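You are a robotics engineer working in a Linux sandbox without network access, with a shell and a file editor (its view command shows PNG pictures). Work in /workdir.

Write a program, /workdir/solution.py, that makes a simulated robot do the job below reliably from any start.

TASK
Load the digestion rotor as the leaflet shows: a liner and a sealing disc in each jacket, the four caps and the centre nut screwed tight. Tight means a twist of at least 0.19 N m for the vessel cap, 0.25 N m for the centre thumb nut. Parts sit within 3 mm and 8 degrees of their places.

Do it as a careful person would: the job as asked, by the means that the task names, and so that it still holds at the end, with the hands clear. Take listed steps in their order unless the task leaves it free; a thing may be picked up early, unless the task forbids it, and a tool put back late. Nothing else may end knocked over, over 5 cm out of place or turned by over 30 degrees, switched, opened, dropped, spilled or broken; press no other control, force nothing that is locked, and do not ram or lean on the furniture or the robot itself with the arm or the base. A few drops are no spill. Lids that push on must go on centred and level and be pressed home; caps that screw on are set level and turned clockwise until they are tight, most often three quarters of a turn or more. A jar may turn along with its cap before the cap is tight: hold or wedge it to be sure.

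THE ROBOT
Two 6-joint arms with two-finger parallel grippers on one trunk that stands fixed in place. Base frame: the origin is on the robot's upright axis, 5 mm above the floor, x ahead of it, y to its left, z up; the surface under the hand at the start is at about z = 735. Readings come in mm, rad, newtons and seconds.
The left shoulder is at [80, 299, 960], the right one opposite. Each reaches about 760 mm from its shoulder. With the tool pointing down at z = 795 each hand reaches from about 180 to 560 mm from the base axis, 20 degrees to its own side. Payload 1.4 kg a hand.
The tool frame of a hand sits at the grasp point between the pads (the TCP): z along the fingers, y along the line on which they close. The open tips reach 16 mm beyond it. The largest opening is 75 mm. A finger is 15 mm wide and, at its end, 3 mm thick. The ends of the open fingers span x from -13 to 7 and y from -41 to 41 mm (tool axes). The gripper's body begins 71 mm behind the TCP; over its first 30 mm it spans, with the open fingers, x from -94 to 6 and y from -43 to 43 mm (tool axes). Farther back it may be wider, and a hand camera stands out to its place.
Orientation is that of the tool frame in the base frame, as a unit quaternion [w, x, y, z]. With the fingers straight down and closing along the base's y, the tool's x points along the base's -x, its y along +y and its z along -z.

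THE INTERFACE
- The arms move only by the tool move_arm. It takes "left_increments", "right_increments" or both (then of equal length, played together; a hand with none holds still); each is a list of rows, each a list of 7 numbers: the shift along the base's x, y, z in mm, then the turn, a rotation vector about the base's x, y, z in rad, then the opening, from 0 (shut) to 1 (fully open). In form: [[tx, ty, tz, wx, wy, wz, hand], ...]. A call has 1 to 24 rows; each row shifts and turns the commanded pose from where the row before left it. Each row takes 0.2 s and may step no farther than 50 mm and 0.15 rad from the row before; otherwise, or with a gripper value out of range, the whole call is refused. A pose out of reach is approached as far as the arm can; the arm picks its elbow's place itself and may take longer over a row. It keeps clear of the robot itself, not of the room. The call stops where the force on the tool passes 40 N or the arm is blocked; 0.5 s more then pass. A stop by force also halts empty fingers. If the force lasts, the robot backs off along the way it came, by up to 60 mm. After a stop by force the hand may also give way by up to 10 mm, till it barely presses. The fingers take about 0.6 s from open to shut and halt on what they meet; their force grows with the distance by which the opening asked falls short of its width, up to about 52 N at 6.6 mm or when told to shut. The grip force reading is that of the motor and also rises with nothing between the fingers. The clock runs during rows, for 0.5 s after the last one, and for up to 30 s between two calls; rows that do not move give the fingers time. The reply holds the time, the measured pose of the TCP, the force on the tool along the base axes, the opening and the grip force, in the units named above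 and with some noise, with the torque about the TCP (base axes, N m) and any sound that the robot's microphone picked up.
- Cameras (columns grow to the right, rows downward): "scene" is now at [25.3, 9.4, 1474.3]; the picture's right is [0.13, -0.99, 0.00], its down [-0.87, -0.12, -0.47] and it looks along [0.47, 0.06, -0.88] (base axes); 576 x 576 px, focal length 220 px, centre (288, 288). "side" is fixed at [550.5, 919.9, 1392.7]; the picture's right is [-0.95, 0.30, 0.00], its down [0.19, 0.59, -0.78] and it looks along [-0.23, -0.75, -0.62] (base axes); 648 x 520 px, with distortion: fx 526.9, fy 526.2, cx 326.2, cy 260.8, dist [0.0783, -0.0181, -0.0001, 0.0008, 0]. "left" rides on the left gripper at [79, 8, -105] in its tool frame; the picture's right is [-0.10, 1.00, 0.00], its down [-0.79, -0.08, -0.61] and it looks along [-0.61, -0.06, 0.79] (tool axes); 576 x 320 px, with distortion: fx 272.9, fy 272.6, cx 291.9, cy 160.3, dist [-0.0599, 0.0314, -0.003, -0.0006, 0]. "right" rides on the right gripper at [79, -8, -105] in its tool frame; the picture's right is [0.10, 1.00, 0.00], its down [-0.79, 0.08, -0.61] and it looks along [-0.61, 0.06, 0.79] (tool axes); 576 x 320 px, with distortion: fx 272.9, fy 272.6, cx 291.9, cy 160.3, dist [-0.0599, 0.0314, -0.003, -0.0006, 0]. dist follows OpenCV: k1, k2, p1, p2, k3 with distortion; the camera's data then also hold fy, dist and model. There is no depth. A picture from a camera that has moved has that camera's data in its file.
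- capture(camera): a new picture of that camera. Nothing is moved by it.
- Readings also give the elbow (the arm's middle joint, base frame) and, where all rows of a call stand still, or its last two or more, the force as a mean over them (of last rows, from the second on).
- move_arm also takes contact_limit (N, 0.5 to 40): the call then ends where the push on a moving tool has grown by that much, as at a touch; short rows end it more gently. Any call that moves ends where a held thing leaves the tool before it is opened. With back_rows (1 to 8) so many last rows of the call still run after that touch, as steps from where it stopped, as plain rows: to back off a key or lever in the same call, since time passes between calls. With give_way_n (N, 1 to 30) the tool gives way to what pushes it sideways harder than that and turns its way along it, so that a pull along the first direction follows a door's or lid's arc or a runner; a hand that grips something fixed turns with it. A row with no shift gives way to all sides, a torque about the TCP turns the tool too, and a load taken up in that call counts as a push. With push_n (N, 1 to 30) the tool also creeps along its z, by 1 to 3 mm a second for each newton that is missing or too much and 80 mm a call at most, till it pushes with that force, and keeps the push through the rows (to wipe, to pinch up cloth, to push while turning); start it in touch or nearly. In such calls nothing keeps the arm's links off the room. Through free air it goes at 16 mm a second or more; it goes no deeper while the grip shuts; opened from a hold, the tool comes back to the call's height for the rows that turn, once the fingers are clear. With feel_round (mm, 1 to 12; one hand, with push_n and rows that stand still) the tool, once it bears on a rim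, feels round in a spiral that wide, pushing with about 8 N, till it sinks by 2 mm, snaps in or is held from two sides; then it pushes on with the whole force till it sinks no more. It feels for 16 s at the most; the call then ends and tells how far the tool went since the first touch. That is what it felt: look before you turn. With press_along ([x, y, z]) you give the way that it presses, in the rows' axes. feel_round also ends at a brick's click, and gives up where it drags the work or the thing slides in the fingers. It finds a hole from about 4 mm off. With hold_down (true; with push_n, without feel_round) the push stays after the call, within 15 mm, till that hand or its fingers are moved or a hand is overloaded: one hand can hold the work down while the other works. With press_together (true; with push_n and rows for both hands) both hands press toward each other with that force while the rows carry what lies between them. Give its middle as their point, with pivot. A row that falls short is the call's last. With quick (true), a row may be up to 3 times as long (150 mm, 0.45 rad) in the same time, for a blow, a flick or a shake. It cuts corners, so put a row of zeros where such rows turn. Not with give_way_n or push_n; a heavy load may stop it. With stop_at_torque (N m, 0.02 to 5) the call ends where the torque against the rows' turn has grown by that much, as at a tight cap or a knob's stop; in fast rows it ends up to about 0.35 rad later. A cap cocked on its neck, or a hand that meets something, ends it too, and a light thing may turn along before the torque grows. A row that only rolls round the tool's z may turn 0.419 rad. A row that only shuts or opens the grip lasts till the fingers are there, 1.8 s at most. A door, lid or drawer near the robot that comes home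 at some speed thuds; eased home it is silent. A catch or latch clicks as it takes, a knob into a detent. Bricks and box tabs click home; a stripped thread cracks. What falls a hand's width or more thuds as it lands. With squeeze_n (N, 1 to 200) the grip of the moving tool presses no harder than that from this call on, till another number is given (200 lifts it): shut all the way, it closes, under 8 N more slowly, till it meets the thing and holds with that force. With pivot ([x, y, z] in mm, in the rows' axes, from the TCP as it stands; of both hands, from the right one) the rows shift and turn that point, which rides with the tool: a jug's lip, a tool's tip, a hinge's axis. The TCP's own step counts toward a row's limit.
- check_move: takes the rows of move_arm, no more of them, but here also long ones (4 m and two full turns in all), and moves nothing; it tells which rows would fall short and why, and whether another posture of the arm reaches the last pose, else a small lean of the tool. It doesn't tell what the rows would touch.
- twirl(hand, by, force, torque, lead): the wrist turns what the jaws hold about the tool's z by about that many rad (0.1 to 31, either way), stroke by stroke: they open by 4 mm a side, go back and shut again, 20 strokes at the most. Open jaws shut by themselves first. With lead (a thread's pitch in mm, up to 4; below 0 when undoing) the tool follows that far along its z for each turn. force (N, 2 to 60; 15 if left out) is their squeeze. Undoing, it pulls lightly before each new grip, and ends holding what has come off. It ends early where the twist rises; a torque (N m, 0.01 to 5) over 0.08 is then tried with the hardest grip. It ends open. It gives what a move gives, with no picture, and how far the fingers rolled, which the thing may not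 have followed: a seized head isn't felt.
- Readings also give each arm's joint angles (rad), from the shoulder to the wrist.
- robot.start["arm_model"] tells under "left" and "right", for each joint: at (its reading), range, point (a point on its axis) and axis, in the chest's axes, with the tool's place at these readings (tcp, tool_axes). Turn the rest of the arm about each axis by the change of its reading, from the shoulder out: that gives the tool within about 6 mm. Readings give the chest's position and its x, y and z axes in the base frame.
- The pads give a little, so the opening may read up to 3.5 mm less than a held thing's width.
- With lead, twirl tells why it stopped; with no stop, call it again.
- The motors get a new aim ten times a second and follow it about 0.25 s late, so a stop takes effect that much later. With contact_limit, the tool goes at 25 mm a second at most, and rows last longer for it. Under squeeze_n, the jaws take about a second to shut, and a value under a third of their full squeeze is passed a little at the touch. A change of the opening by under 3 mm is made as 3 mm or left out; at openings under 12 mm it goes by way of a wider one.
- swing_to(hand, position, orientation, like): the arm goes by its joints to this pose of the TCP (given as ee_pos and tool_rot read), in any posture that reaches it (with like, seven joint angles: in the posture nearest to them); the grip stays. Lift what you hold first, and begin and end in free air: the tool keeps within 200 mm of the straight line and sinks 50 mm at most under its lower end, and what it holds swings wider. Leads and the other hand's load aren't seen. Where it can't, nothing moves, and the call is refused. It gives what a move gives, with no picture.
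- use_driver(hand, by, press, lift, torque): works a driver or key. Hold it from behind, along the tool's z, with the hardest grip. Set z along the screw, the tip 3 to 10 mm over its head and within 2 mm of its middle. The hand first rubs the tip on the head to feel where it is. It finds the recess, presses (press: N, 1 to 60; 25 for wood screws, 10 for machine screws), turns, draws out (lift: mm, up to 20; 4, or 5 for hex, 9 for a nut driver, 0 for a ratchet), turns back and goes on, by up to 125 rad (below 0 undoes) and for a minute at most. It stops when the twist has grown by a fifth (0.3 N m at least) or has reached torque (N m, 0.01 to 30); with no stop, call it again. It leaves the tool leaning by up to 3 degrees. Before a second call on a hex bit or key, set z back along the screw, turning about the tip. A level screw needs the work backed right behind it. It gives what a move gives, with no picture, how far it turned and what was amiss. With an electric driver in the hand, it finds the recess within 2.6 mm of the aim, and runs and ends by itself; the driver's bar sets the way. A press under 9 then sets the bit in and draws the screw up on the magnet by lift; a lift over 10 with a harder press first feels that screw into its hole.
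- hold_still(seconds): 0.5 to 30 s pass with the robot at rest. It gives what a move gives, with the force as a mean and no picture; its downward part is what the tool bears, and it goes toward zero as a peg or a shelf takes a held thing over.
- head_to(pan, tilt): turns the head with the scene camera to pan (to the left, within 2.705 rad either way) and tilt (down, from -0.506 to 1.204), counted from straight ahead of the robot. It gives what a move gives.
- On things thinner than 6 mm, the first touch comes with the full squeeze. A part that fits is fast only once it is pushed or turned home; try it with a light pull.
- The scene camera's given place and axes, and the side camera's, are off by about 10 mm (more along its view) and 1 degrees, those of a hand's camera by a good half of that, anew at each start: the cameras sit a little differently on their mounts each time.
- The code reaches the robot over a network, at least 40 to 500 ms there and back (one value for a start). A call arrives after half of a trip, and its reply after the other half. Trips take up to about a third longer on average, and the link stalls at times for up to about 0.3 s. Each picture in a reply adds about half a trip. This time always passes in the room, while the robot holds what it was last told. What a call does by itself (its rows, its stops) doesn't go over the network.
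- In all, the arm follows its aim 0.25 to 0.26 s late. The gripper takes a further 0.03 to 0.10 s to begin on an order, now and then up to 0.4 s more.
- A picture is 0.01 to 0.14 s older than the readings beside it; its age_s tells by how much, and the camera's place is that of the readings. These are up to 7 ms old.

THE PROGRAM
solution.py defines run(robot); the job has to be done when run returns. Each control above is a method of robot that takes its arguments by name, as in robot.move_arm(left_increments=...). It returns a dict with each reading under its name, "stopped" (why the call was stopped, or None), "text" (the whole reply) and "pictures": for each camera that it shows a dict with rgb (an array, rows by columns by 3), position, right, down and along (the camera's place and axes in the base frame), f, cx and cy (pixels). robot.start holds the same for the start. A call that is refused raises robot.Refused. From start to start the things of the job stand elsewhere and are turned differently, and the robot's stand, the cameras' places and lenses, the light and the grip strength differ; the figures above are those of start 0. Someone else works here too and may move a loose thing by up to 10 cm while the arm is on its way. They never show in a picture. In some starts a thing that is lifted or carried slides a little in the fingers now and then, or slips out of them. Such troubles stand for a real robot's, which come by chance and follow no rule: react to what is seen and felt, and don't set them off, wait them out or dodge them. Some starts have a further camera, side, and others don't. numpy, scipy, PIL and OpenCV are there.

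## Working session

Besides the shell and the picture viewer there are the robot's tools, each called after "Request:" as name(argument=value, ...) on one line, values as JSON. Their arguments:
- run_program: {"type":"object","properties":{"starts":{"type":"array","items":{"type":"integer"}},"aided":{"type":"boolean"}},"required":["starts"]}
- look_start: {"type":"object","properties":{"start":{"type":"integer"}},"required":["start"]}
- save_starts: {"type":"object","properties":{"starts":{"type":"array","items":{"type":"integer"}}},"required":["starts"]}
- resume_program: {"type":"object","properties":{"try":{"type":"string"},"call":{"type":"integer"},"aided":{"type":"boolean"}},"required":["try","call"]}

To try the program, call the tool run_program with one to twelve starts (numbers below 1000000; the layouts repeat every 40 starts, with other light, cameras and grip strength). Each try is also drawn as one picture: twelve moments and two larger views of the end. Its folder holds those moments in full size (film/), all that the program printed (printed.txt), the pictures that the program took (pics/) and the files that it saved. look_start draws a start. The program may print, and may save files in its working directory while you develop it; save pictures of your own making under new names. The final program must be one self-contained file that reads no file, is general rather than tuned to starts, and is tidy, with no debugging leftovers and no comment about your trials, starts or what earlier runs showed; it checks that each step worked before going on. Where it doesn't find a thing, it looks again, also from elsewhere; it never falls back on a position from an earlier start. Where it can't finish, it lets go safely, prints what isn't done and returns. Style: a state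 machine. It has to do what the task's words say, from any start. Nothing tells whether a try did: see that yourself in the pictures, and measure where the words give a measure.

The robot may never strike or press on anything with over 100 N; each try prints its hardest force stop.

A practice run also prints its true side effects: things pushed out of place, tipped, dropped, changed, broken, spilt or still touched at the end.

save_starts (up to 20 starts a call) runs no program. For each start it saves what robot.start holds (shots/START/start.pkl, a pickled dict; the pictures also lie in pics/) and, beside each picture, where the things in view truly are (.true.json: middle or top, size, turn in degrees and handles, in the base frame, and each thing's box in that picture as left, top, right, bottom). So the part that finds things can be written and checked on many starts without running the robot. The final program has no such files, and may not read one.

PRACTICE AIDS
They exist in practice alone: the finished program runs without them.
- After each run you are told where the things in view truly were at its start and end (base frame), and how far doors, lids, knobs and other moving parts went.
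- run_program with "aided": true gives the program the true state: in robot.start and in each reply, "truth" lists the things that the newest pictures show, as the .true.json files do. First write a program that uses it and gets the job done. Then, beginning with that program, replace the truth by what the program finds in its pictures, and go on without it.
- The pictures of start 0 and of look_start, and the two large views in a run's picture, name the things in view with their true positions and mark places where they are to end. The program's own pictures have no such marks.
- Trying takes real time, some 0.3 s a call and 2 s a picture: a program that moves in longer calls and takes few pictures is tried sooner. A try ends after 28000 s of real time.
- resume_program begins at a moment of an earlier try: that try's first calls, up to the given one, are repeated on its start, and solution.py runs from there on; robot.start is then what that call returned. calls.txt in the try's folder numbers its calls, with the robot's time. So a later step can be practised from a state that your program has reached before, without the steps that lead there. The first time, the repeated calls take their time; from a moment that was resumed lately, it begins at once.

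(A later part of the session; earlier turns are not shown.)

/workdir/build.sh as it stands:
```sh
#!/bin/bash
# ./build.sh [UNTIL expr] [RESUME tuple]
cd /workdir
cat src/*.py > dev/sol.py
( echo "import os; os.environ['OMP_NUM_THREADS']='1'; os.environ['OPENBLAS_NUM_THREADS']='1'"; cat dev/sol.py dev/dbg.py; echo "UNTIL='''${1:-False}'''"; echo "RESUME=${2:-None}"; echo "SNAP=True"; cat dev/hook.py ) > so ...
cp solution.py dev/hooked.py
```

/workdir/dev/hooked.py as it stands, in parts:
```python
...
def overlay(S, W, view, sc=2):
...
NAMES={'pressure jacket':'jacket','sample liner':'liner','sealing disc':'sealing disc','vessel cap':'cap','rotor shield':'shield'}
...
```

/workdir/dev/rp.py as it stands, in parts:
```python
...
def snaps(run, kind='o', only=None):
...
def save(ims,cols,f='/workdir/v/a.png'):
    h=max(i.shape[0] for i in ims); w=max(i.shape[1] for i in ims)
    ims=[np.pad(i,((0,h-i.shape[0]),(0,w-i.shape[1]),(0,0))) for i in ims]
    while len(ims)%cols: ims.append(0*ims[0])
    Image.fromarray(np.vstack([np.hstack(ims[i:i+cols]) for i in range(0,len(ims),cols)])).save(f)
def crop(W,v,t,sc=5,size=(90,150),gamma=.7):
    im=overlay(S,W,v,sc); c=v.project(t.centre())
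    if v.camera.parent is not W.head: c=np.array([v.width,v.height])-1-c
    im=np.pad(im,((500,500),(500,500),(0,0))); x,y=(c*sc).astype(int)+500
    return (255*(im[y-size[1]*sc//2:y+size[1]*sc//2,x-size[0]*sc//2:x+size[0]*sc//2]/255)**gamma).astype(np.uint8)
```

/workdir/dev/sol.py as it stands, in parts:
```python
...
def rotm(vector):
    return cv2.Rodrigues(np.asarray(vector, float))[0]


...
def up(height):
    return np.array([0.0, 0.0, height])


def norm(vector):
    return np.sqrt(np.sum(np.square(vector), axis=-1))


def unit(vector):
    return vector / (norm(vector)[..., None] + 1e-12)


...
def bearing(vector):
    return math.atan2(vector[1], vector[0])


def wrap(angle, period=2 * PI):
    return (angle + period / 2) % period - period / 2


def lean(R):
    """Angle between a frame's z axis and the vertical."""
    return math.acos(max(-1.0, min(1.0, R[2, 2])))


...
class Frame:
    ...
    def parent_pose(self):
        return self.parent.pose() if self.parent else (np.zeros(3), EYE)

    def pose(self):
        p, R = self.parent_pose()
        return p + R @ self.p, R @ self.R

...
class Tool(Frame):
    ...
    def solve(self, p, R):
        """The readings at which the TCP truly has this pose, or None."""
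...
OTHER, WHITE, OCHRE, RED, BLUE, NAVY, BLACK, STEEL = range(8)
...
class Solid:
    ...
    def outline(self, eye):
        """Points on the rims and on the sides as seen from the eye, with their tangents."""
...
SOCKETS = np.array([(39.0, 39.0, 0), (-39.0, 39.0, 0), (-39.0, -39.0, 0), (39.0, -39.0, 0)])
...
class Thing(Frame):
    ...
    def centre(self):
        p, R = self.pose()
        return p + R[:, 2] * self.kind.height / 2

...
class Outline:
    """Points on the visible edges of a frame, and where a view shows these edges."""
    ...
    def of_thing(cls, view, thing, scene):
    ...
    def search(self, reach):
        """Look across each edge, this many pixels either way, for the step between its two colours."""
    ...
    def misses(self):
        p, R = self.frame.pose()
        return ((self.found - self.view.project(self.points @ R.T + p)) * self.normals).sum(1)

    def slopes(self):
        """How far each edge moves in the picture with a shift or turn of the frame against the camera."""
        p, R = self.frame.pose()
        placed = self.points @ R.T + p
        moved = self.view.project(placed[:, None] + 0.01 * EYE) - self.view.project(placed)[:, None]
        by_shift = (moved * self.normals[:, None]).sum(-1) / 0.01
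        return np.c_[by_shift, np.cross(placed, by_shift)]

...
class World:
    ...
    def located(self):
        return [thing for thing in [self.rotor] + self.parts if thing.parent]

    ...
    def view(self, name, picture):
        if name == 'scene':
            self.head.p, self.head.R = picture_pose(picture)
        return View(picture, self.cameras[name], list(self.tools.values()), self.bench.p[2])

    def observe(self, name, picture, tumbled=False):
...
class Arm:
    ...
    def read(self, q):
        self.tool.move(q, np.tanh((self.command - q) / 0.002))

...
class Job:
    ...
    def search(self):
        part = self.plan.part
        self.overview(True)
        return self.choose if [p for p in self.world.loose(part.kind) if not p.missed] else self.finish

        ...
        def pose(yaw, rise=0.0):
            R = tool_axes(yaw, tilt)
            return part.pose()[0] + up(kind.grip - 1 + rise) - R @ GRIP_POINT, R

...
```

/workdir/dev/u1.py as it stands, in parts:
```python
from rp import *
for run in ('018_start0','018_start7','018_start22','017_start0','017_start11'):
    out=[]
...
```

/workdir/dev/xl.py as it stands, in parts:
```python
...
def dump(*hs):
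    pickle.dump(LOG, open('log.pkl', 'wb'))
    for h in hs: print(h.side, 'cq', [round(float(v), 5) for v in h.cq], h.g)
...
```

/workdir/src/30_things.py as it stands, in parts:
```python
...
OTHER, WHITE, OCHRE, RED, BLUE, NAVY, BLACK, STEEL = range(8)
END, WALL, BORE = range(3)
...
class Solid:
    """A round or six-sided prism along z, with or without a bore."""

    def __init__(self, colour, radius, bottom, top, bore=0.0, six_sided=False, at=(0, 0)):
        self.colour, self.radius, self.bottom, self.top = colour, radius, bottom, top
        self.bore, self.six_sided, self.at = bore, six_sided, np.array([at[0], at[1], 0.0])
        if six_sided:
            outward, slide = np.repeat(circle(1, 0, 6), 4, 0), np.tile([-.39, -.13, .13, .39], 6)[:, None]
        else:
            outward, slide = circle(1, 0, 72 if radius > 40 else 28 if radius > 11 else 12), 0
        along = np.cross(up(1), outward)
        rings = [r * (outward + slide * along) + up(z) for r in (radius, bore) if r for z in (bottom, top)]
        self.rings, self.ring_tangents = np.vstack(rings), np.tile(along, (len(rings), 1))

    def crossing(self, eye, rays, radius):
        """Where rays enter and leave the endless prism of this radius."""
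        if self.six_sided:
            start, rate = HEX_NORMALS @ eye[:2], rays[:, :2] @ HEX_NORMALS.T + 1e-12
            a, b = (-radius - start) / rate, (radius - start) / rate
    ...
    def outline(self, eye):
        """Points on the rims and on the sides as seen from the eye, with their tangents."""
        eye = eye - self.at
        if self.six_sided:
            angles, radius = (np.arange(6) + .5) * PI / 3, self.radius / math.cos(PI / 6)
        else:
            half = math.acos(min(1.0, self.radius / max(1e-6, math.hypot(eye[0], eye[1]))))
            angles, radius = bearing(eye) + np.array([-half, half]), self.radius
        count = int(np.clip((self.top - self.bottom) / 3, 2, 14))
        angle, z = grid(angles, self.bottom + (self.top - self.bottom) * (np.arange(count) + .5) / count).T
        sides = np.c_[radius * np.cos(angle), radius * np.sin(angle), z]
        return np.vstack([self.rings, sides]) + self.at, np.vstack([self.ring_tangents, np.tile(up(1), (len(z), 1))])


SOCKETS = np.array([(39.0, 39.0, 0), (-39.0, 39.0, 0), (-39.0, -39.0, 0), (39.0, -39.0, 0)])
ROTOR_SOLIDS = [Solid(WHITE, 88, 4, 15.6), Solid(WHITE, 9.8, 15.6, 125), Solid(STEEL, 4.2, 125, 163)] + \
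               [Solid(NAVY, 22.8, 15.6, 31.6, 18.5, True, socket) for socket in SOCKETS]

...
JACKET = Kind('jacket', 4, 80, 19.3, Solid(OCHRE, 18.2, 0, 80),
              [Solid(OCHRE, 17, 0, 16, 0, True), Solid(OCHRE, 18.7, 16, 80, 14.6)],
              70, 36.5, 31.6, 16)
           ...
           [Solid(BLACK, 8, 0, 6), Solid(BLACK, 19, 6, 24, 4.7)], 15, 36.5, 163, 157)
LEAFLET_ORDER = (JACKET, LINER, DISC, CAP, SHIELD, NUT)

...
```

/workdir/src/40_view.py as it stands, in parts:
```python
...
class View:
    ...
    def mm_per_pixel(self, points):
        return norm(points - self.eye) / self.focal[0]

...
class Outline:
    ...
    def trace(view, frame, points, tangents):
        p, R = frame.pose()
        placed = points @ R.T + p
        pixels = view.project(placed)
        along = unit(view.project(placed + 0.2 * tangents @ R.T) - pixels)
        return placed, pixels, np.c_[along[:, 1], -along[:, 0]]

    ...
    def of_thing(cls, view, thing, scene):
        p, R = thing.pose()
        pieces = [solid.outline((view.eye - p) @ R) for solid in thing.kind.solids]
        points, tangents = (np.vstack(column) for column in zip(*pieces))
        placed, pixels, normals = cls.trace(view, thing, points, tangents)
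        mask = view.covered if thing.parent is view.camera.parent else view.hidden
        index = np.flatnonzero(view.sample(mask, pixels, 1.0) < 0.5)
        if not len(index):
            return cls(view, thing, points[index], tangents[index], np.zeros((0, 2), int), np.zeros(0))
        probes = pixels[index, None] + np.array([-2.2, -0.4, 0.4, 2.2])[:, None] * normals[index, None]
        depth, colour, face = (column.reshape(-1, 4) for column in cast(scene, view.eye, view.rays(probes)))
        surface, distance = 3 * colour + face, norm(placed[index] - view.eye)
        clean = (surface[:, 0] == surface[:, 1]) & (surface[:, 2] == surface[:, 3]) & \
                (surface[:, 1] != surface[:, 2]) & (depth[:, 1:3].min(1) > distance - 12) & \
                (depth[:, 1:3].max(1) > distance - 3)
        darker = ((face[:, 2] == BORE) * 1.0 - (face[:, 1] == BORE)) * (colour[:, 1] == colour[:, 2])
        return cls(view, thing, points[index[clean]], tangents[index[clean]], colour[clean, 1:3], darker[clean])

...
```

View /workdir/v/a.png

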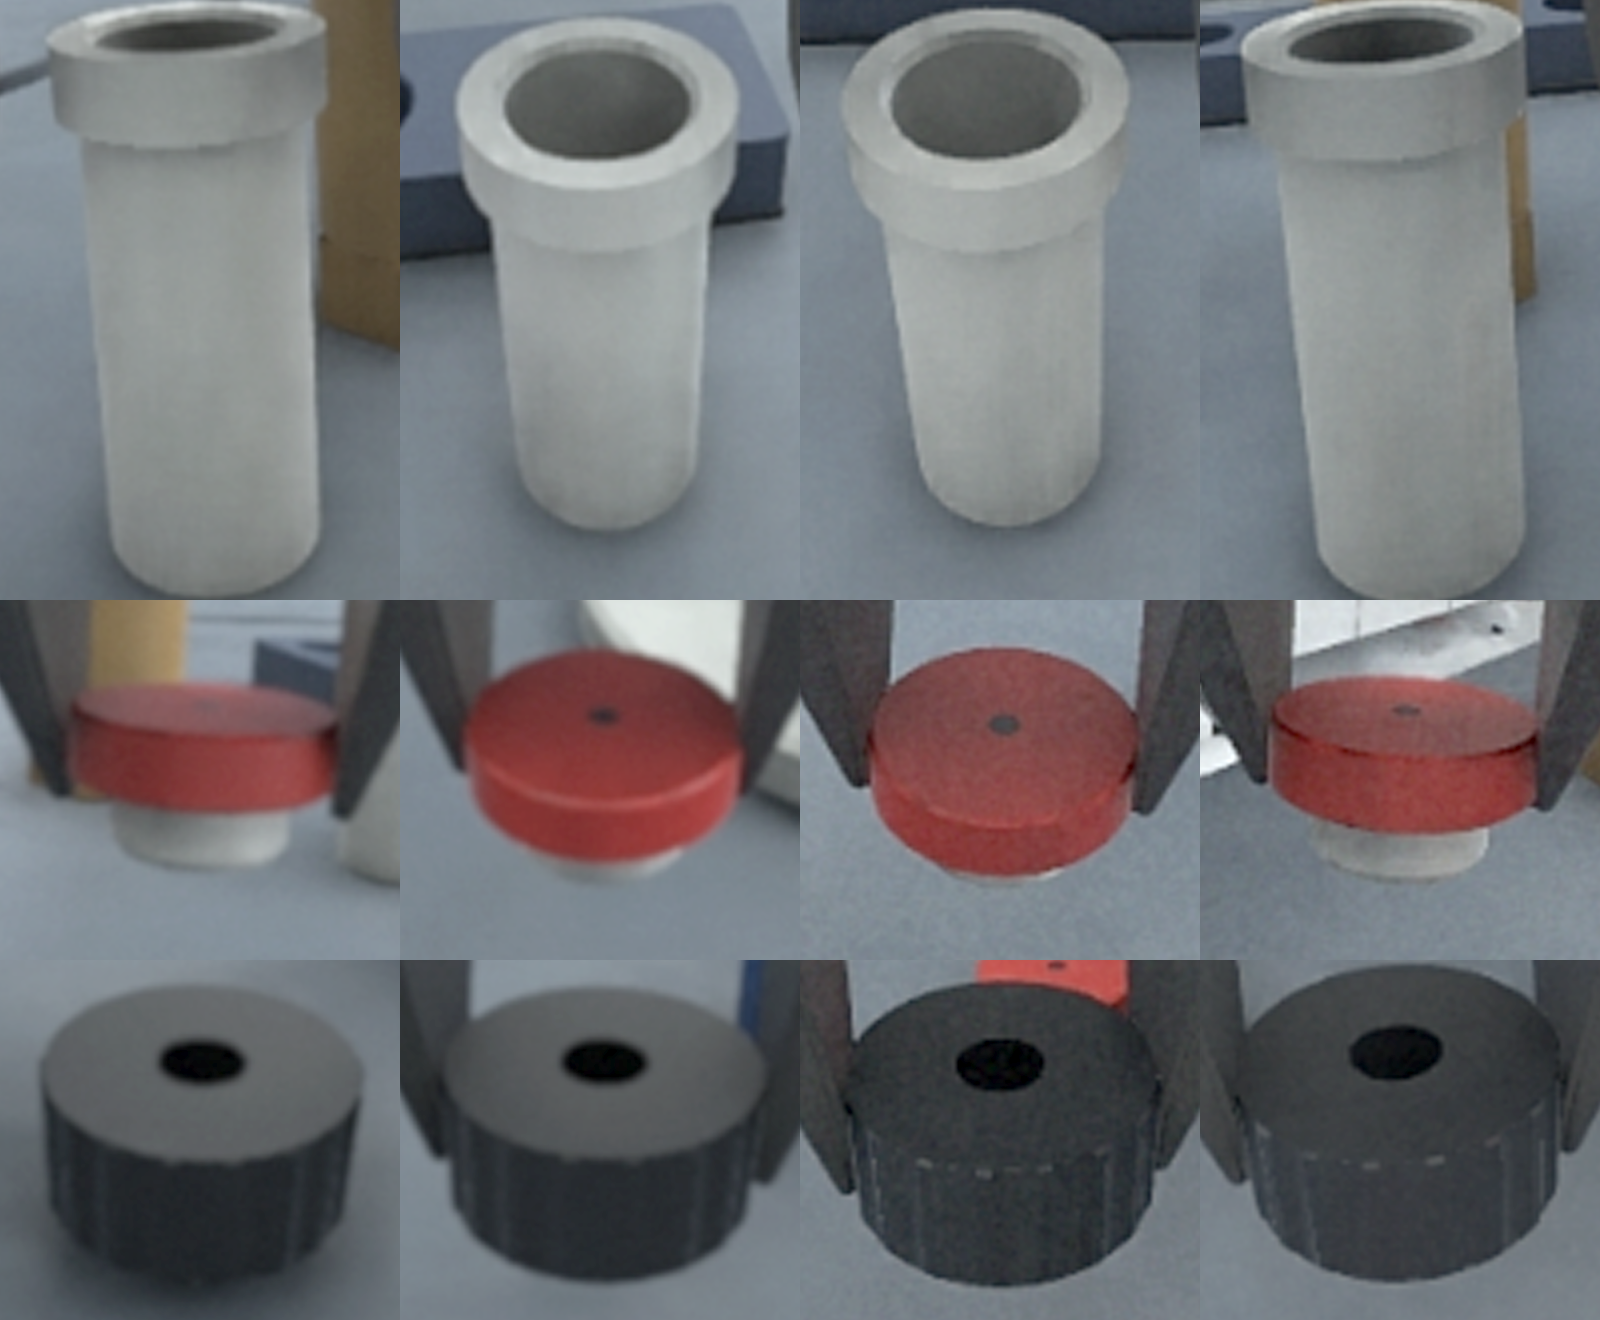

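```bash
cd /workdir; python3 - <<'E'
import re
s=open('src/30_things.py').read()
s=s.replace('''    """A round or six-sided prism along z, with or without a bore."""

    def __init__(self, colour, radius, bottom, top, bore=0.0, six_sided=False, at=(0, 0)):
        self.colour, self.radius, self.bottom, self.top = colour, radius, bottom, top
''','''    """A round or six-sided prism along z. The bevels are those of its foot, its top and its bore's mouth."""

    def __init__(self, colour, radius, bottom, top, bore=0.0, bevels=(0, 0, 0), six_sided=False, at=(0, 0)):
        self.colour, self.radius, self.bottom, self.top = colour, radius, bottom, top
''')
s=s.replace('''        along = np.cross(up(1), outward)
        rings = [r * (outward + slide * along) + up(z) for r in (radius, bore) if r for z in (bottom, top)]
        self.rings, self.ring_tangents = np.vstack(rings), np.tile(along, (len(rings), 1))
''','''        along = np.cross(up(1), outward)
        rims = [(radius, bottom, 1, -1, bevels[0]), (radius, top, 1, 1, bevels[1])]
        rims += [(bore, bottom, -1, -1, 0), (bore, top, -1, 1, bevels[2])] if bore else []
        self.corners = np.vstack([r * (outward + slide * along) + up(z) for r, z, _, _, _ in rims])
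        self.wall_cuts = np.vstack([bevel * out * outward for _, _, out, _, bevel in rims])
        self.end_cuts = np.repeat([up(bevel * end) for _, _, _, end, bevel in rims], len(outward), 0)
        self.tangents = np.tile(along, (len(rims), 1))
''')
s=s.replace('''        """Points on the rims and on the sides as seen from the eye, with their tangents."""
        eye = eye - self.at
''','''        """Points on the rims and sides as seen from the eye, without and with the bevels, and their tangents."""
        eye = eye - self.at
        facing_wall, facing_end = (((eye - self.corners) * cuts).sum(1) for cuts in (self.wall_cuts, self.end_cuts))
        on_end = (facing_wall * facing_end < 0) & (abs(facing_wall) > abs(facing_end))
        rims = self.corners - np.where(on_end[:, None], self.wall_cuts, self.end_cuts)
''')
s=s.replace('''        return np.vstack([self.rings, sides]) + self.at, np.vstack([self.ring_tangents, np.tile(up(1), (len(z), 1))])
''','''        return (np.vstack([self.corners, sides]) + self.at, np.vstack([rims, sides]) + self.at,
                np.vstack([self.tangents, np.tile(up(1), (len(z), 1))]))
''')
s=s.replace("18.5, True, socket)","18.5, (0, 0, 1.5), True, socket)").replace("Solid(OCHRE, 17, 0, 16, 0, True)","Solid(OCHRE, 17, 0, 16, six_sided=True)")
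open('src/30_things.py','w').write(s)
s=open('src/40_view.py').read()
s=s.replace('''        points, tangents = (np.vstack(column) for column in zip(*pieces))
        placed, pixels, normals = cls.trace(view, thing, points, tangents)
''','''        corners, points, tangents = (np.vstack(column) for column in zip(*pieces))
        placed, pixels, normals = cls.trace(view, thing, corners, tangents)
''')
s=s.replace('''        surface, distance = 3 * colour + face, norm(placed[index] - view.eye)
        clean = (surface[:, 0] == surface[:, 1]) & (surface[:, 2] == surface[:, 3]) & \\
                (surface[:, 1] != surface[:, 2]) & (depth[:, 1:3].min(1) > distance - 12) & \\
                (depth[:, 1:3].max(1) > distance - 3)
''','''        surface, nearer = 2 * colour + (face == BORE), norm(placed[index] - view.eye)[:, None] - depth[:, 1:3]
        slack = 2 + 2 * view.mm_per_pixel(placed[index])
        clean = (surface[:, 0] == surface[:, 1]) & (surface[:, 2] == surface[:, 3]) & \\
                (surface[:, 1] != surface[:, 2]) & (nearer.max(1) < 9 + slack) & (nearer.min(1) < slack)
''')
open('src/40_view.py','w').write(s)
E
./build.sh; cd dev; python3 - <<'E'
from rp import *
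seen={}
for n,j,(name,pic,a,k,truth) in snaps('018_start0',only=[3]):
    for t in truth: print(t)
E
```

```text
{'name': 'pressure jacket', 'centre': [410.0, 337.0, 775.0], 'size': [38.0, 40.0, 80.0], 'yaw': -40.0, 'tilt': 0, 'foot_top_z': [735.0, 815.0]}
{'name': 'sample liner', 'centre': [451.0, 263.0, 771.0], 'size': [34.0, 34.0, 72.0], 'yaw': -116.0, 'tilt': 0, 'foot_top_z': [735.0, 807.0]}
{'name': 'sealing disc', 'centre': [207.0, -15.0, 744.0], 'size': [33.0, 33.0, 18.0], 'yaw': 150.0, 'tilt': 0, 'foot_top_z': [735.0, 753.0]}
{'name': 'pressure jacket', 'centre': [598.0, 395.0, 775.0], 'size': [38.0, 40.0, 80.0], 'yaw': 15.0, 'tilt': 0, 'foot_top_z': [735.0, 815.0]}
{'name': 'sample liner', 'centre': [316.0, 394.0, 771.0], 'size': [34.0, 34.0, 72.0], 'yaw': -119.0, 'tilt': 0, 'foot_top_z': [735.0, 807.0]}
{'name': 'sealing disc', 'centre': [370.0, 199.0, 744.0], 'size': [33.0, 33.0, 18.0], 'yaw': 57.0, 'tilt': 0, 'foot_top_z': [735.0, 753.0]}
{'name': 'pressure jacket', 'centre': [445.0, 482.0, 775.0], 'size': [38.0, 40.0, 80.0], 'yaw': 100.0, 'tilt': 0, 'foot_top_z': [735.0, 815.0]}
{'name': 'sample liner', 'centre': [371.0, 492.0, 771.0], 'size': [34.0, 34.0, 72.0], 'yaw': -125.0, 'tilt': 0, 'foot_top_z': [735.0, 807.0]}
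{'name': 'sealing disc', 'centre': [605.0, 32.0, 744.0], 'size': [33.0, 33.0, 18.0], 'yaw': 71.0, 'tilt': 0, 'foot_top_z': [735.0, 753.0]}
{'name': 'pressure jacket', 'centre': [678.0, 99.0, 775.0], 'size': [38.0, 40.0, 80.0], 'yaw': -111.0, 'tilt': 0, 'foot_top_z': [735.0, 815.0]}
{'name': 'sample liner', 'centre': [255.0, 209.0, 771.0], 'size': [34.0, 34.0, 72.0], 'yaw': 98.0, 'tilt': 0, 'foot_top_z': [735.0, 807.0]}
{'name': 'sealing disc', 'centre': [298.0, 8.0, 744.0], 'size': [33.0, 33.0, 18.0], 'yaw': -138.0, 'tilt': 0, 'foot_top_z': [735.0, 753.0]}
{'name': 'rotor shield', 'centre': [426.0, -161.0, 747.0], 'size': [152.0, 152.0, 24.0], 'yaw': -88.0, 'tilt': 0, 'foot_top_z': [735.0, 759.0]}
{'name': 'vessel cap', 'centre': [255.0, -85.0, 754.0], 'size': [49.0, 49.0, 38.0], 'yaw': -103.0, 'tilt': 0, 'foot_top_z': [735.0, 773.0]}
{'name': 'vessel cap', 'centre': [465.0, -337.0, 754.0], 'size': [49.0, 49.0, 38.0], 'yaw': 78.0, 'tilt': 0, 'foot_top_z': [735.0, 773.0]}
{'name': 'vessel cap', 'centre': [584.0, -360.0, 754.0], 'size': [49.0, 49.0, 38.0], 'yaw': -101.0, 'tilt': 0, 'foot_top_z': [735.0, 773.0]}
```

```bash
cd /workdir/dev; cat > u3.py <<'E'
# collect (view, thing pose, scene) for shape calibration
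from rp import *
import copy
D=[]
for run in ('018_start0','018_start7','018_start22','017_start0','017_start11'):
    for n,j,(name,pic,a,k,truth) in snaps(run):
        if name=='scene': continue
        W=j.world; W.clutter=None
        v=W.observe(name,pic)
        v.likeness={c:i.astype(np.float16) for c,i in v.likeness.items()}
        ts=[t for t in W.located() if t.seen_in is v and (norm(t.centre()-v.eye)<(260 if t.kind.radius<50 else 340))]
        for t in W.located(): t.seen_in=None
        D.append((run,n,W,v,[W.located().index(t) for t in ts],truth))
pickle.dump(D,open('shapes.pkl','wb'))
from collections import Counter
print(Counter(W.located()[i].kind.name for _,_,W,v,ts,_ in D for i in ts))
E
time python3 u3.py
cat > u4.py <<'E'
from rp import *
D=pickle.load(open('shapes.pkl','rb'))
for d in D: d[3].likeness={c:i.astype(np.float32) for c,i in d[3].likeness.items()}
M={
'jacket':(dict(r=(19,.15),ap=(17.3,.5),foot=(16,2),bore=(14.6,1),tb=(.8,1),mouth=(1.5,1),fb=(0,.01)),lambda r,ap,foot,bore,tb,mouth,fb:[Solid(OCHRE,ap,0,foot,0,(fb,0,0),True),Solid(OCHRE,r,foot,80,bore,(0,tb,mouth))]),
'liner':(dict(r=(14.1,1),R=(17,.15),z=(62.4,1),bore=(11.1,1),fb=(1,1),tb=(.5,1),cb=(.1,.5),mouth=(1.5,1)),lambda r,R,z,bore,fb,tb,cb,mouth:[Solid(WHITE,r,0,z,bore,(fb,0,0)),Solid(WHITE,R,z,72,bore,(cb,tb,mouth))]),
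'sealing disc':(dict(r=(10.5,1),R=(16.5,.03),z=(10,1),fb=(1,1),tb=(.6,1),cb=(0,.01)),lambda r,R,z,fb,tb,cb:[Solid(WHITE,r,0,z,0,(fb,0,0)),Solid(RED,R,z,18,0,(cb,tb,0))]),
'cap':(dict(R=(24.3,.1),fb=(.1,1),tb=(2,1)),lambda R,fb,tb:[Solid(BLUE,R,0,38,0,(fb,tb,0))]),
'shield':(dict(R=(76,.05),z=(6,1),r=(19.1,1),bore=(5,1),tb=(.3,1),hb=(.3,1),mouth=(.1,.3),H=(24,.2)),lambda R,z,r,bore,tb,hb,mouth,H:[Solid(OCHRE,R,0,z,0,(0,tb,0)),Solid(WHITE,r,z,H,bore,(0,hb,mouth))]),
'centre nut':(dict(R=(19,.03),z=(6,1),r=(8,1),bore=(5,1),tb=(.1,.3),mouth=(.1,.3)),lambda R,z,r,bore,tb,mouth:[Solid(BLACK,r,0,z),Solid(BLACK,R,z,24,bore,(0,tb,mouth))]),
'rotor':(dict(R=(88,1),z0=(4,2),z1=(16,.1),rp=(9.8,1),zp=(125,3),rs=(4.2,1),zs=(163,3),so=(22.8,1),si=(18.5,1),zt=(32,2),mouth=(1.5,1),d=(39,.05),tb=(.1,1)),
  lambda R,z0,z1,rp,zp,rs,zs,so,si,zt,mouth,d,tb:[Solid(WHITE,R,z0,z1,0,(0,tb,0)),Solid(WHITE,rp,z1,zp),Solid(STEEL,rs,zp,zs)]+[Solid(NAVY,so,z1,zt,si,(0,0,mouth),True,s*d/39) for s in SOCKETS]),
}
np.set_printoptions(precision=2)
for name in sys.argv[1:]:
    prior,make=M[name]; keys=list(prior); x0=np.array([prior[k][0] for k in keys],float); s0=np.array([prior[k][1] for k in keys]); x=x0.copy()
    items=[]
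    for run,n,W,v,ts,truth in D:
        for i in ts:
            t=W.located()[i]
            if t.kind.name==name and t.support>.55:
                p,R=t.pose(); items.append([run,n,W,v,t,p,R,np.zeros(6),truth])
    def setpose(t,p,R):
        o,A=t.parent_pose(); t.p,t.R=(p-o)@A,A.T@R
    def pts(x,t,v):
        p,R=t.pose(); return np.vstack([s.outline((v.eye-p)@R)[1][:len(s.corners)] for s in make(*x)])
    for it in range(7):
        H=np.diag(1/s0**2); g=(x0-x)/s0**2; res=[]
        for item in items:
            run,n,W,v,t,p0,R0,d,truth=item
            t.kind=t.kind._replace(solids=make(*x)); c=p0+R0[:,2]*t.kind.height/2
            Rn=rotm(d[3:])@R0; setpose(t,c+d[:3]-Rn[:,2]*t.kind.height/2,Rn)
            o=Outline.of_thing(v,t,[u for u in W.located() if not u.missed])
            if len(o.points)<25: item.append(None); continue
            o.search(3 if it<3 else 2); m=o.misses(); S_=o.slopes(); p,R=t.pose(); eye=(v.eye-p)@R
            allp=np.vstack([s.outline(eye)[1] for s in t.kind.solids]); idx=[np.argmin(norm(allp-q)) for q in o.points]
            B=[]
            for k in range(len(x)):
                for e in (1e-4,-1e-4):
                    a=np.vstack([s.outline(eye)[1] for s in make(*(x+e*np.eye(len(x))[k]))])
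                    if len(a)==len(allp): break
                dd=(a-allp)[idx]/e; dd[norm(dd)>5]=0
                B.append(((dd@R.T)*S_[:,:3]).sum(1))
            B=np.array(B).T; A=np.c_[S_[:,:3],np.cross(o.points@R.T+p-t.centre(),S_[:,:3])]
            w=o.trust/(1+(m/(2 if it<2 else 1))**2)**2; w=w/(.3**2*(1+w.sum()/20))
            held=isinstance(t.parent,Tool); P=1/np.array([10,10,10]+[.025 if held else .008]*2+[.2])**2
            Haa=A.T*w@A+np.diag(P); Hab=A.T*w@B; ga=A.T@(w*m)-P*d; K=np.linalg.inv(Haa)
            H+=B.T*w@B-Hab.T@K@Hab; g+=B.T@(w*m)-Hab.T@K@ga; item.append((K,ga,Hab)); res.append(m[o.trust>.3])
        dx=np.linalg.solve(H,g); x=x+dx
        for item in items:
            e=item.pop()
            if e: item[7]=item[7]+e[0]@(e[1]-e[2]@dx)
    print(name,len(items),'mad %.2f'%np.median(abs(np.concatenate(res))),*['%s=%.2f(%.2f)'%a for a in zip(keys,x,np.sqrt(np.diag(np.linalg.inv(H))))])
    dep=np.array([i[7][:3]@unit(i[4].centre()-i[3].eye)/norm(i[4].centre()-i[3].eye) for i in items]); print('  depth change % median',np.median(dep)*100,'sd',dep.std()*100)
    if name=='jacket':
        e=[]
        for run,n,W,v,t,p0,R0,d,truth in items:
            c=[u for u in truth if u['name']=='pressure jacket' and norm(u['centre']-t.centre())<30]
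            if c: e.append(wrap(c[0]['yaw']-np.degrees(bearing(t.pose()[1][:,0])),60))
        print(np.round(e,1))
E
time python3 u4.py jacket liner 'sealing disc' cap shield 'centre nut' rotor
```

```text
Counter({'jacket': 81, 'rotor': 74, 'sealing disc': 48, 'liner': 43, 'shield': 36, 'cap': 32, 'centre nut': 12})
jacket 80 mad 0.18 r=19.02(0.03) ap=17.74(0.03) foot=17.71(0.17) bore=14.57(0.03) tb=-0.13(0.07) mouth=1.16(0.05) fb=0.00(0.01)
  depth change % median 0.8813775183665209 sd 0.6955462048057802
[ -1.9  -1.   -0.5   2.6   0.1  -0.2   2.1   6.1  -0.2   0.2  -0.5  -2.8   1.1  -1.6   1.3  16.1  -0.9   0.8   0.8   5.7   0.2   0.8  -0.3  -1.6  -1.    0.1   0.1  20.2  -1.7   0.6  -0.4   3.8  -2.   23.7  -0.1  22.1
  -0.2  24.7   2.9   0.6  28.8  20.8  17.2   1.    6.   -0.8  -0.6  -0.7   3.5  -0.1  -0.5   0.9  -1.1  -2.   -0.3   0.8   0.1  -1.6  -1.6  -1.5 -10.6  -1.7   1.3  -6.    1.2  -4.4   0.   -4.9  -0.3  -4.7   0.2  -4.4
  -0.9  -4.8   0.3  -4.8   2.1  -4.8   0.4  -4.5]
liner 42 mad 0.10 r=14.61(0.06) R=17.36(0.07) z=62.03(0.17) bore=11.49(0.05) fb=0.56(0.28) tb=0.16(0.08) cb=0.13(0.20) mouth=1.41(0.06)
  depth change % median 1.072125958788645 sd 0.9176726153095593
sealing disc 47 mad 0.15 r=11.33(0.05) R=16.50(0.03) z=9.44(0.09) fb=1.44(0.12) tb=0.62(0.11) cb=0.00(0.01)
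  depth change % median 0.48809133164407464 sd 0.6000680092992718
cap 31 mad 0.13 R=24.18(0.08) fb=1.02(0.15) tb=1.88(0.15)
  depth change % median 0.0 sd 0.7221746884038696
shield 36 mad 0.14 R=76.00(0.05) z=6.22(0.12) r=19.07(0.03) bore=5.25(0.02) tb=0.46(0.09) hb=0.67(0.12) mouth=0.40(0.08) H=24.23(0.11)
  depth change % median -0.29421512773844327 sd 0.230574785140612
centre nut 12 mad 0.18 R=19.00(0.03) z=6.05(0.21) r=8.00(1.00) bore=5.12(0.03) tb=0.57(0.16) mouth=0.20(0.14)
  depth change % median 0.040257765109303296 sd 0.39082498978782654
rotor 74 mad 0.15 R=88.06(0.11) z0=3.56(0.12) z1=16.01(0.10) rp=10.14(0.03) zp=124.66(0.18) rs=4.23(0.03) zs=161.06(0.23) so=22.88(0.03) si=17.89(0.03) zt=31.73(0.11) mouth=2.05(0.04) d=39.02(0.05) tb=2.02(0.07)
  depth change % median -0.4454706038537676 sd 0.24370497168678465
real	0m32.460s
user	0m28.979s
sys	0m3.599s

real	0m20.846s
user	0m20.394s
sys	0m0.444s
```

```bash
cd /workdir; python3 - <<'E'
s=open('src/30_things.py').read()
a=s.index("ROTOR_SOLIDS = "); b=s.index("LEAFLET_ORDER")
s=s[:a]+'''ROTOR_SOLIDS = [Solid(WHITE, 88, 3.6, 16, 0, (0, 2, 0)), Solid(WHITE, 10.1, 16, 124.8), Solid(STEEL, 4.2, 124.8, 161.3)] + \\
               [Solid(NAVY, 22.9, 16, 31.8, 17.9, (0, 0, 2), True, socket) for socket in SOCKETS]

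# body: the prism that a search looks for; grip and width: where the fingers take the part;
# entry and seat: height of its foot over the bench where it first meets its place, and where it rests.
Kind = namedtuple('Kind', 'name count height radius body solids grip width entry seat')
ROTOR = Kind('rotor', 1, 162, 88, ROTOR_SOLIDS[0], ROTOR_SOLIDS, 0, 0, 0, 0)
JACKET = Kind('jacket', 4, 80, 20, Solid(OCHRE, 19, 0, 80),
              [Solid(OCHRE, 17.7, 0, 17.8, six_sided=True), Solid(OCHRE, 19, 17.8, 80, 14.6, (0, 0, 1.2))],
              70, 36.5, 32, 16)
LINER = Kind('liner', 4, 72, 17.3, Solid(WHITE, 14.8, 0, 72),
             [Solid(WHITE, 14.55, 0, 62, 11.45, (0.6, 0, 0)), Solid(WHITE, 17.3, 62, 72, 11.45, (0, 0.2, 1.4))],
             68, 33, 96, 34)
DISC = Kind('sealing disc', 4, 18, 16.5, Solid(RED, 16.5, 9.5, 18),
            [Solid(WHITE, 11.3, 0, 9.5, 0, (1.4, 0, 0)), Solid(RED, 16.5, 9.5, 18, 0, (0, 0.6, 0))],
            14.5, 31.7, 106, 96.5)
CAP = Kind('cap', 4, 38, 24.5, Solid(BLUE, 24, 0, 38), [Solid(BLUE, 24.2, 0, 38, 0, (1, 1.9, 0))], 31, 47.5, 114.5, 94)
SHIELD = Kind('shield', 1, 24, 76, Solid(OCHRE, 76, 0, 6),
              [Solid(OCHRE, 76, 0, 6.2, 0, (0, 0.5, 0)), Solid(WHITE, 19.1, 6.2, 24.2, 5.25, (0, 0.7, 0.4))],
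              16, 37.2, 162, 125)
NUT = Kind('centre nut', 1, 24, 19, Solid(BLACK, 19, 6, 24),
           [Solid(BLACK, 8, 0, 6), Solid(BLACK, 19, 6, 24, 5.1, (0, 0.6, 0.2))], 15, 36.5, 162, 157)
'''+s[b:]
open('src/30_things.py','w').write(s)
E
./build.sh; cd dev; cat > u5.py <<'E'
from rp import *
ims=[]
size=eval(sys.argv[1]); sc=int(sys.argv[2]); cols=int(sys.argv[3])
for a in sys.argv[4:]:
    run,ns=a.split(':')
    for n,j,(name,pic,a_,k,truth) in snaps(run,only=[int(x) for x in ns.split(',')]):
        W=j.world; v=W.observe(name,pic,*a_,**k); t=j.plan.part
        ims.append(crop(W,v,t,sc,size) if size else overlay(S,W,v,sc))
        c=[u for u in truth or [] if NAMES.get(u['name'])==t.kind.name and norm(u['centre']-t.centre())<130]
        print(n,t.kind.name,'%.2f'%t.support,t.centre(),np.degrees(lean(t.pose()[1])).round(1),np.degrees(bearing(t.pose()[1][:,0])).round(1),[(u['centre'],u['yaw'],u['tilt']) for u in c])
save(ims,cols)
E
python3 u5.py "(100,160)" 5 3 017_start11:22,28,32
```

```text
22 jacket 0.90 [569.5 305.7 784.8] 0.2 -15.2 [([568.0, 305.0, 790.0], 162.0, 0), ([473.0, 366.0, 790.0], 96.0, 0)]
28 jacket 0.84 [543.5  20.2 836.3] 1.4 -41.2 [([541.0, 23.0, 841.0], 135.0, 1), ([544.0, 118.0, 790.0], 151.0, 0)]
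32 jacket 0.75 [545.6  20.3 822.3] 0.3 -40.5 [([544.0, 23.0, 827.0], 135.0, 1), ([544.0, 118.0, 790.0], 151.0, 0)]
```

View /workdir/v/a.png

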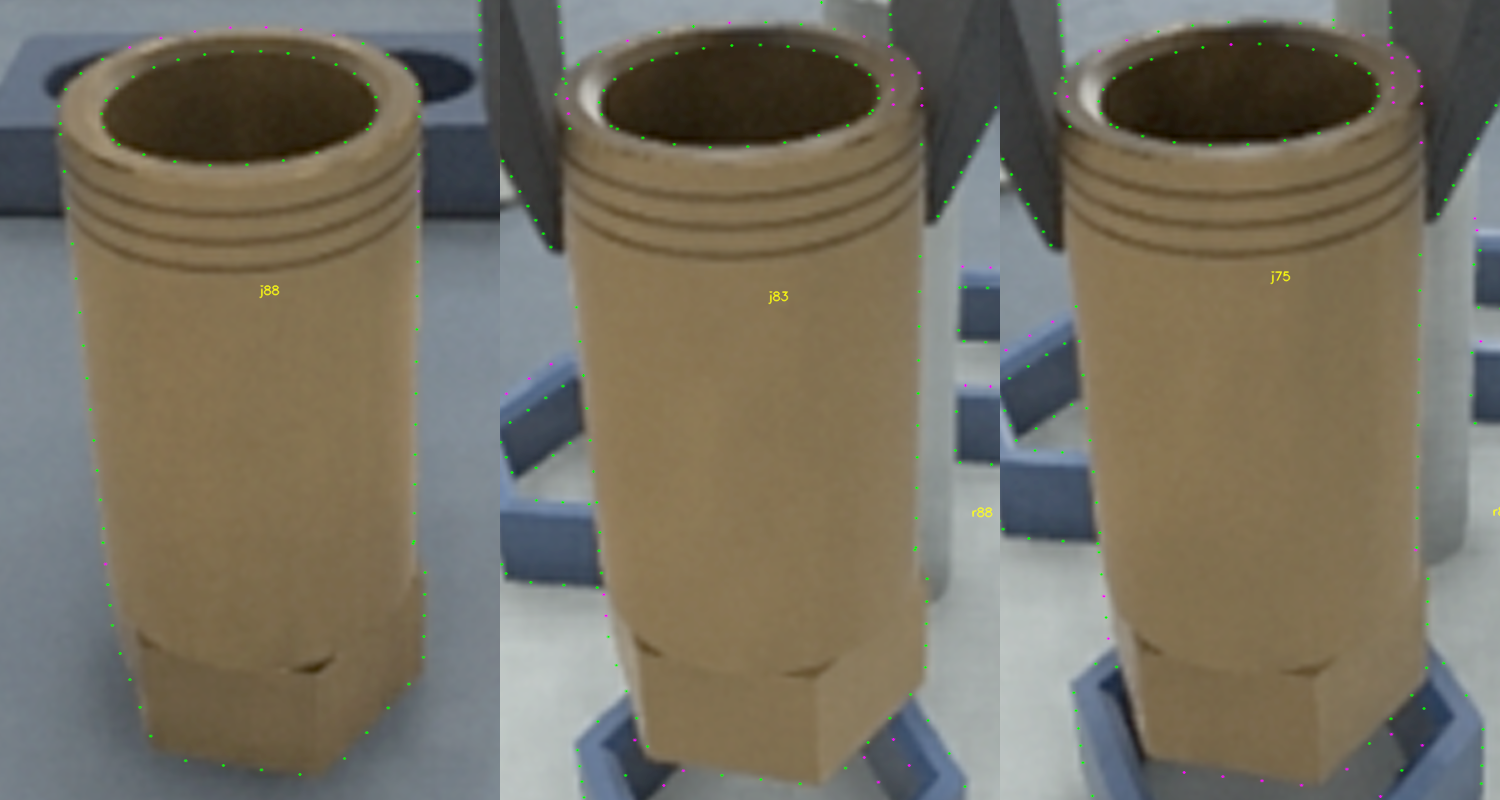

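```bash
cd /workdir; for x in "0 125" "0 139" "7 85" "7 87" "22 18" "22 111" "22 127"; do set -- $x; echo "--- $x"; grep -B2 -A2 "#$2 look" runs/018_start$1/out.txt | cut -c1-200; done; cd dev; python3 u5.py "None" 1 3 018_start0:32,125,139 018_start7:85,87 018_start22:18,111,127 018_start0:34
```

```text
--- 0 125
== #123 t222 w202 approach shield 16 [ 418.7 -163.1  736.8] right cost 0.1 tilt 0.70 yaw 0.39 [ 418.7 -163.1  736.8]
     #124 move r n5 t224 p [ 418.7 -158.1  814.8] e [1.6 0.4 1.1] [ 3  0 -3 -2 -7  4] F [ 5  3 -1] Tz -0.02 gap 57.8
   #125 look right cpu0.2 bench 736.9 rotor [430.6  65.5] -1.654 r76 c97 s11!
      truth [424.0, -161.0, 747.0] [ 5.3  2.1 -1.9] yaw -88.0 -11.2 tilt 0
== #125 t224 w205 choose
--- 0 139
== #137 t242 w221 approach centre nut 17 [ 352.7 -296.2  736.9] right cost 0.1 tilt 0.70 yaw -0.13 [ 352.7 -296.2  736.9]
     #138 move r n5 t244 p [ 351.5 -290.9  813.4] e [-1.4  0.5  0.6] [ 3 -8  3  7 -3 -2] F [ 6  1 -2] Tz 0.01 gap 56.9
   #139 look right cpu0.2 bench 737.0 rotor [430.5  65.4] -1.657 c96 c77 s88 n21!
== #139 t244 w224 choose
== #139 t244 w224 approach cap 12 [ 460.5 -341.   737.3] right cost 0.0 tilt 0.30 yaw -0.13 [ 460.5 -341.   737.3]
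--- 7 85
== #83 t149 w134 approach centre nut 17 [ 266.  -100.9  742.4] left cost 0.2 tilt 0.70 yaw -1.70 [ 266.  -100.9  742.4]
     #84 move l n6 t151 p [ 263.  -112.3  829.1] e [-1.2 -0.5  2. ] [-5 -6  0  4  8  4] F [ 4 -8 -4] Tz 0.07 gap 55.9
   #85 look left cpu0.2 bench 742.4 rotor [417.6  -2.6] 1.628 d40! s91 n11!
== #85 t151 w136 choose
== #85 t151 w137 approach liner 7 [ 433.6 -103.9  742.4] left cost 0.1 tilt 0.70 yaw -0.79 [ 433.6 -103.9  742.4]
--- 7 87
== #85 t151 w137 approach liner 7 [ 433.6 -103.9  742.4] left cost 0.1 tilt 0.70 yaw -0.79 [ 433.6 -103.9  742.4]
     #86 move l n13 t155 p [ 428.3 -112.5  886.1] e [-0.5  0.8  4.3] [  0 -13   7   0  -1  -5] F [-4  4  0] Tz -0.07 gap 52.8
   #87 look left cpu0.4 bench 742.1 rotor [417.7  -2.4] 1.629 r71 l0! d40! c99 c95 s99 n11!
== #87 t155 w140 choose
== #87 t155 w140 approach shield 16 [ 356.5 -290.   742.2] right cost 0.0 tilt 0.30 yaw 0.00 [ 356.5 -290.   742.2]
--- 22 18
== #16 t34 w32 approach jacket 2 [480.  427.8 745. ] left cost 0.1 tilt 0.70 yaw 0.26 [480.  427.8 745. ]
     #17 move l n18 t39 p [481.4 429.9 872.6] e [ 1.6 -0.9  0.1] [-5  3 -4 -1  4 -3] F [ 6  0 -3] Tz -0.03 gap 56.1
   #18 look left cpu0.2 bench 745.0 rotor [438.1 -50.2] -1.831 j33!
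      truth [482.0, 429.0, 782.0] [ 1.4  1.2 -3. ] yaw 79.0 0.3 tilt 0
== #18 t39 w36 choose
--- 22 111
== #109 t177 w163 approach centre nut 17 [ 261.8 -130.6  743.1] left cost 0.2 tilt 0.70 yaw -1.83 [ 261.8 -130.6  743.1]
     #110 move l n6 t179 p [ 266.  -128.   822.3] e [-2.  -1.   1.6] [-9 -7  4 -1 11  0] F [ 5 -6 -3] Tz 0.01 gap 56.7
   #111 look left cpu0.2 bench 743.2 rotor [439.3 -49.6] -1.830 d81 c91 c99 s83 n21!
== #111 t179 w165 choose
== #111 t179 w165 approach shield 16 [ 467.7 -289.9  743. ] right cost 0.0 tilt 0.30 yaw 0.13 [ 467.7 -289.9  743. ]
--- 22 127
== #125 t205 w188 approach shield 16 [ 467.9 -290.1  742.1] right cost 0.1 tilt 0.70 yaw 0.13 [ 467.9 -290.1  742.1]
     #126 move r n5 t207 p [ 476.7 -284.9  833.6] e [ 3.8 -0.6  3.3] [-1 -1 -9 -1  0  3] F [ 6  2 -2] Tz -0.04 gap 57.0
   #127 look right cpu0.2 bench 742.5 rotor [438.1 -50.5] -1.828 r80 l74 c95 s6! n21!
      truth [479.0, -284.0, 754.0] [11.1  6.1 -0.5] yaw 74.0 15.7 tilt 0
== #127 t207 w190 choose
32 jacket 0.97 [441.5 483.1 776.3] 0.0 -16.4 [([445.0, 482.0, 775.0], 100.0, 0)]
125 shield 0.88 [ 418.8 -163.1  749.4] 0.2 -17.9 [([424.0, -161.0, 747.0], -88.0, 0)]
139 centre nut 0.17 [ 352.7 -296.2  748.9] 0.0 5.6 []
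85 centre nut 0.11 [ 266.  -100.9  754.5] 0.0 4.3 []
87 liner 0.00 [ 433.6 -103.7  777.9] 0.0 -1.7 []
18 jacket 0.52 [480.5 426.7 784.7] 0.0 18.7 [([482.0, 429.0, 782.0], 79.0, 0)]
111 centre nut 0.22 [ 261.8 -130.6  755.2] 0.0 -8.3 []
127 shield 0.92 [ 468.4 -290.4  755. ] 0.1 3.6 [([479.0, -284.0, 754.0], 74.0, 0)]
34 jacket 0.93 [441.6 483.4 775.9] 0.0 30.7 [([445.0, 482.0, 775.0], 100.0, 0)]
```

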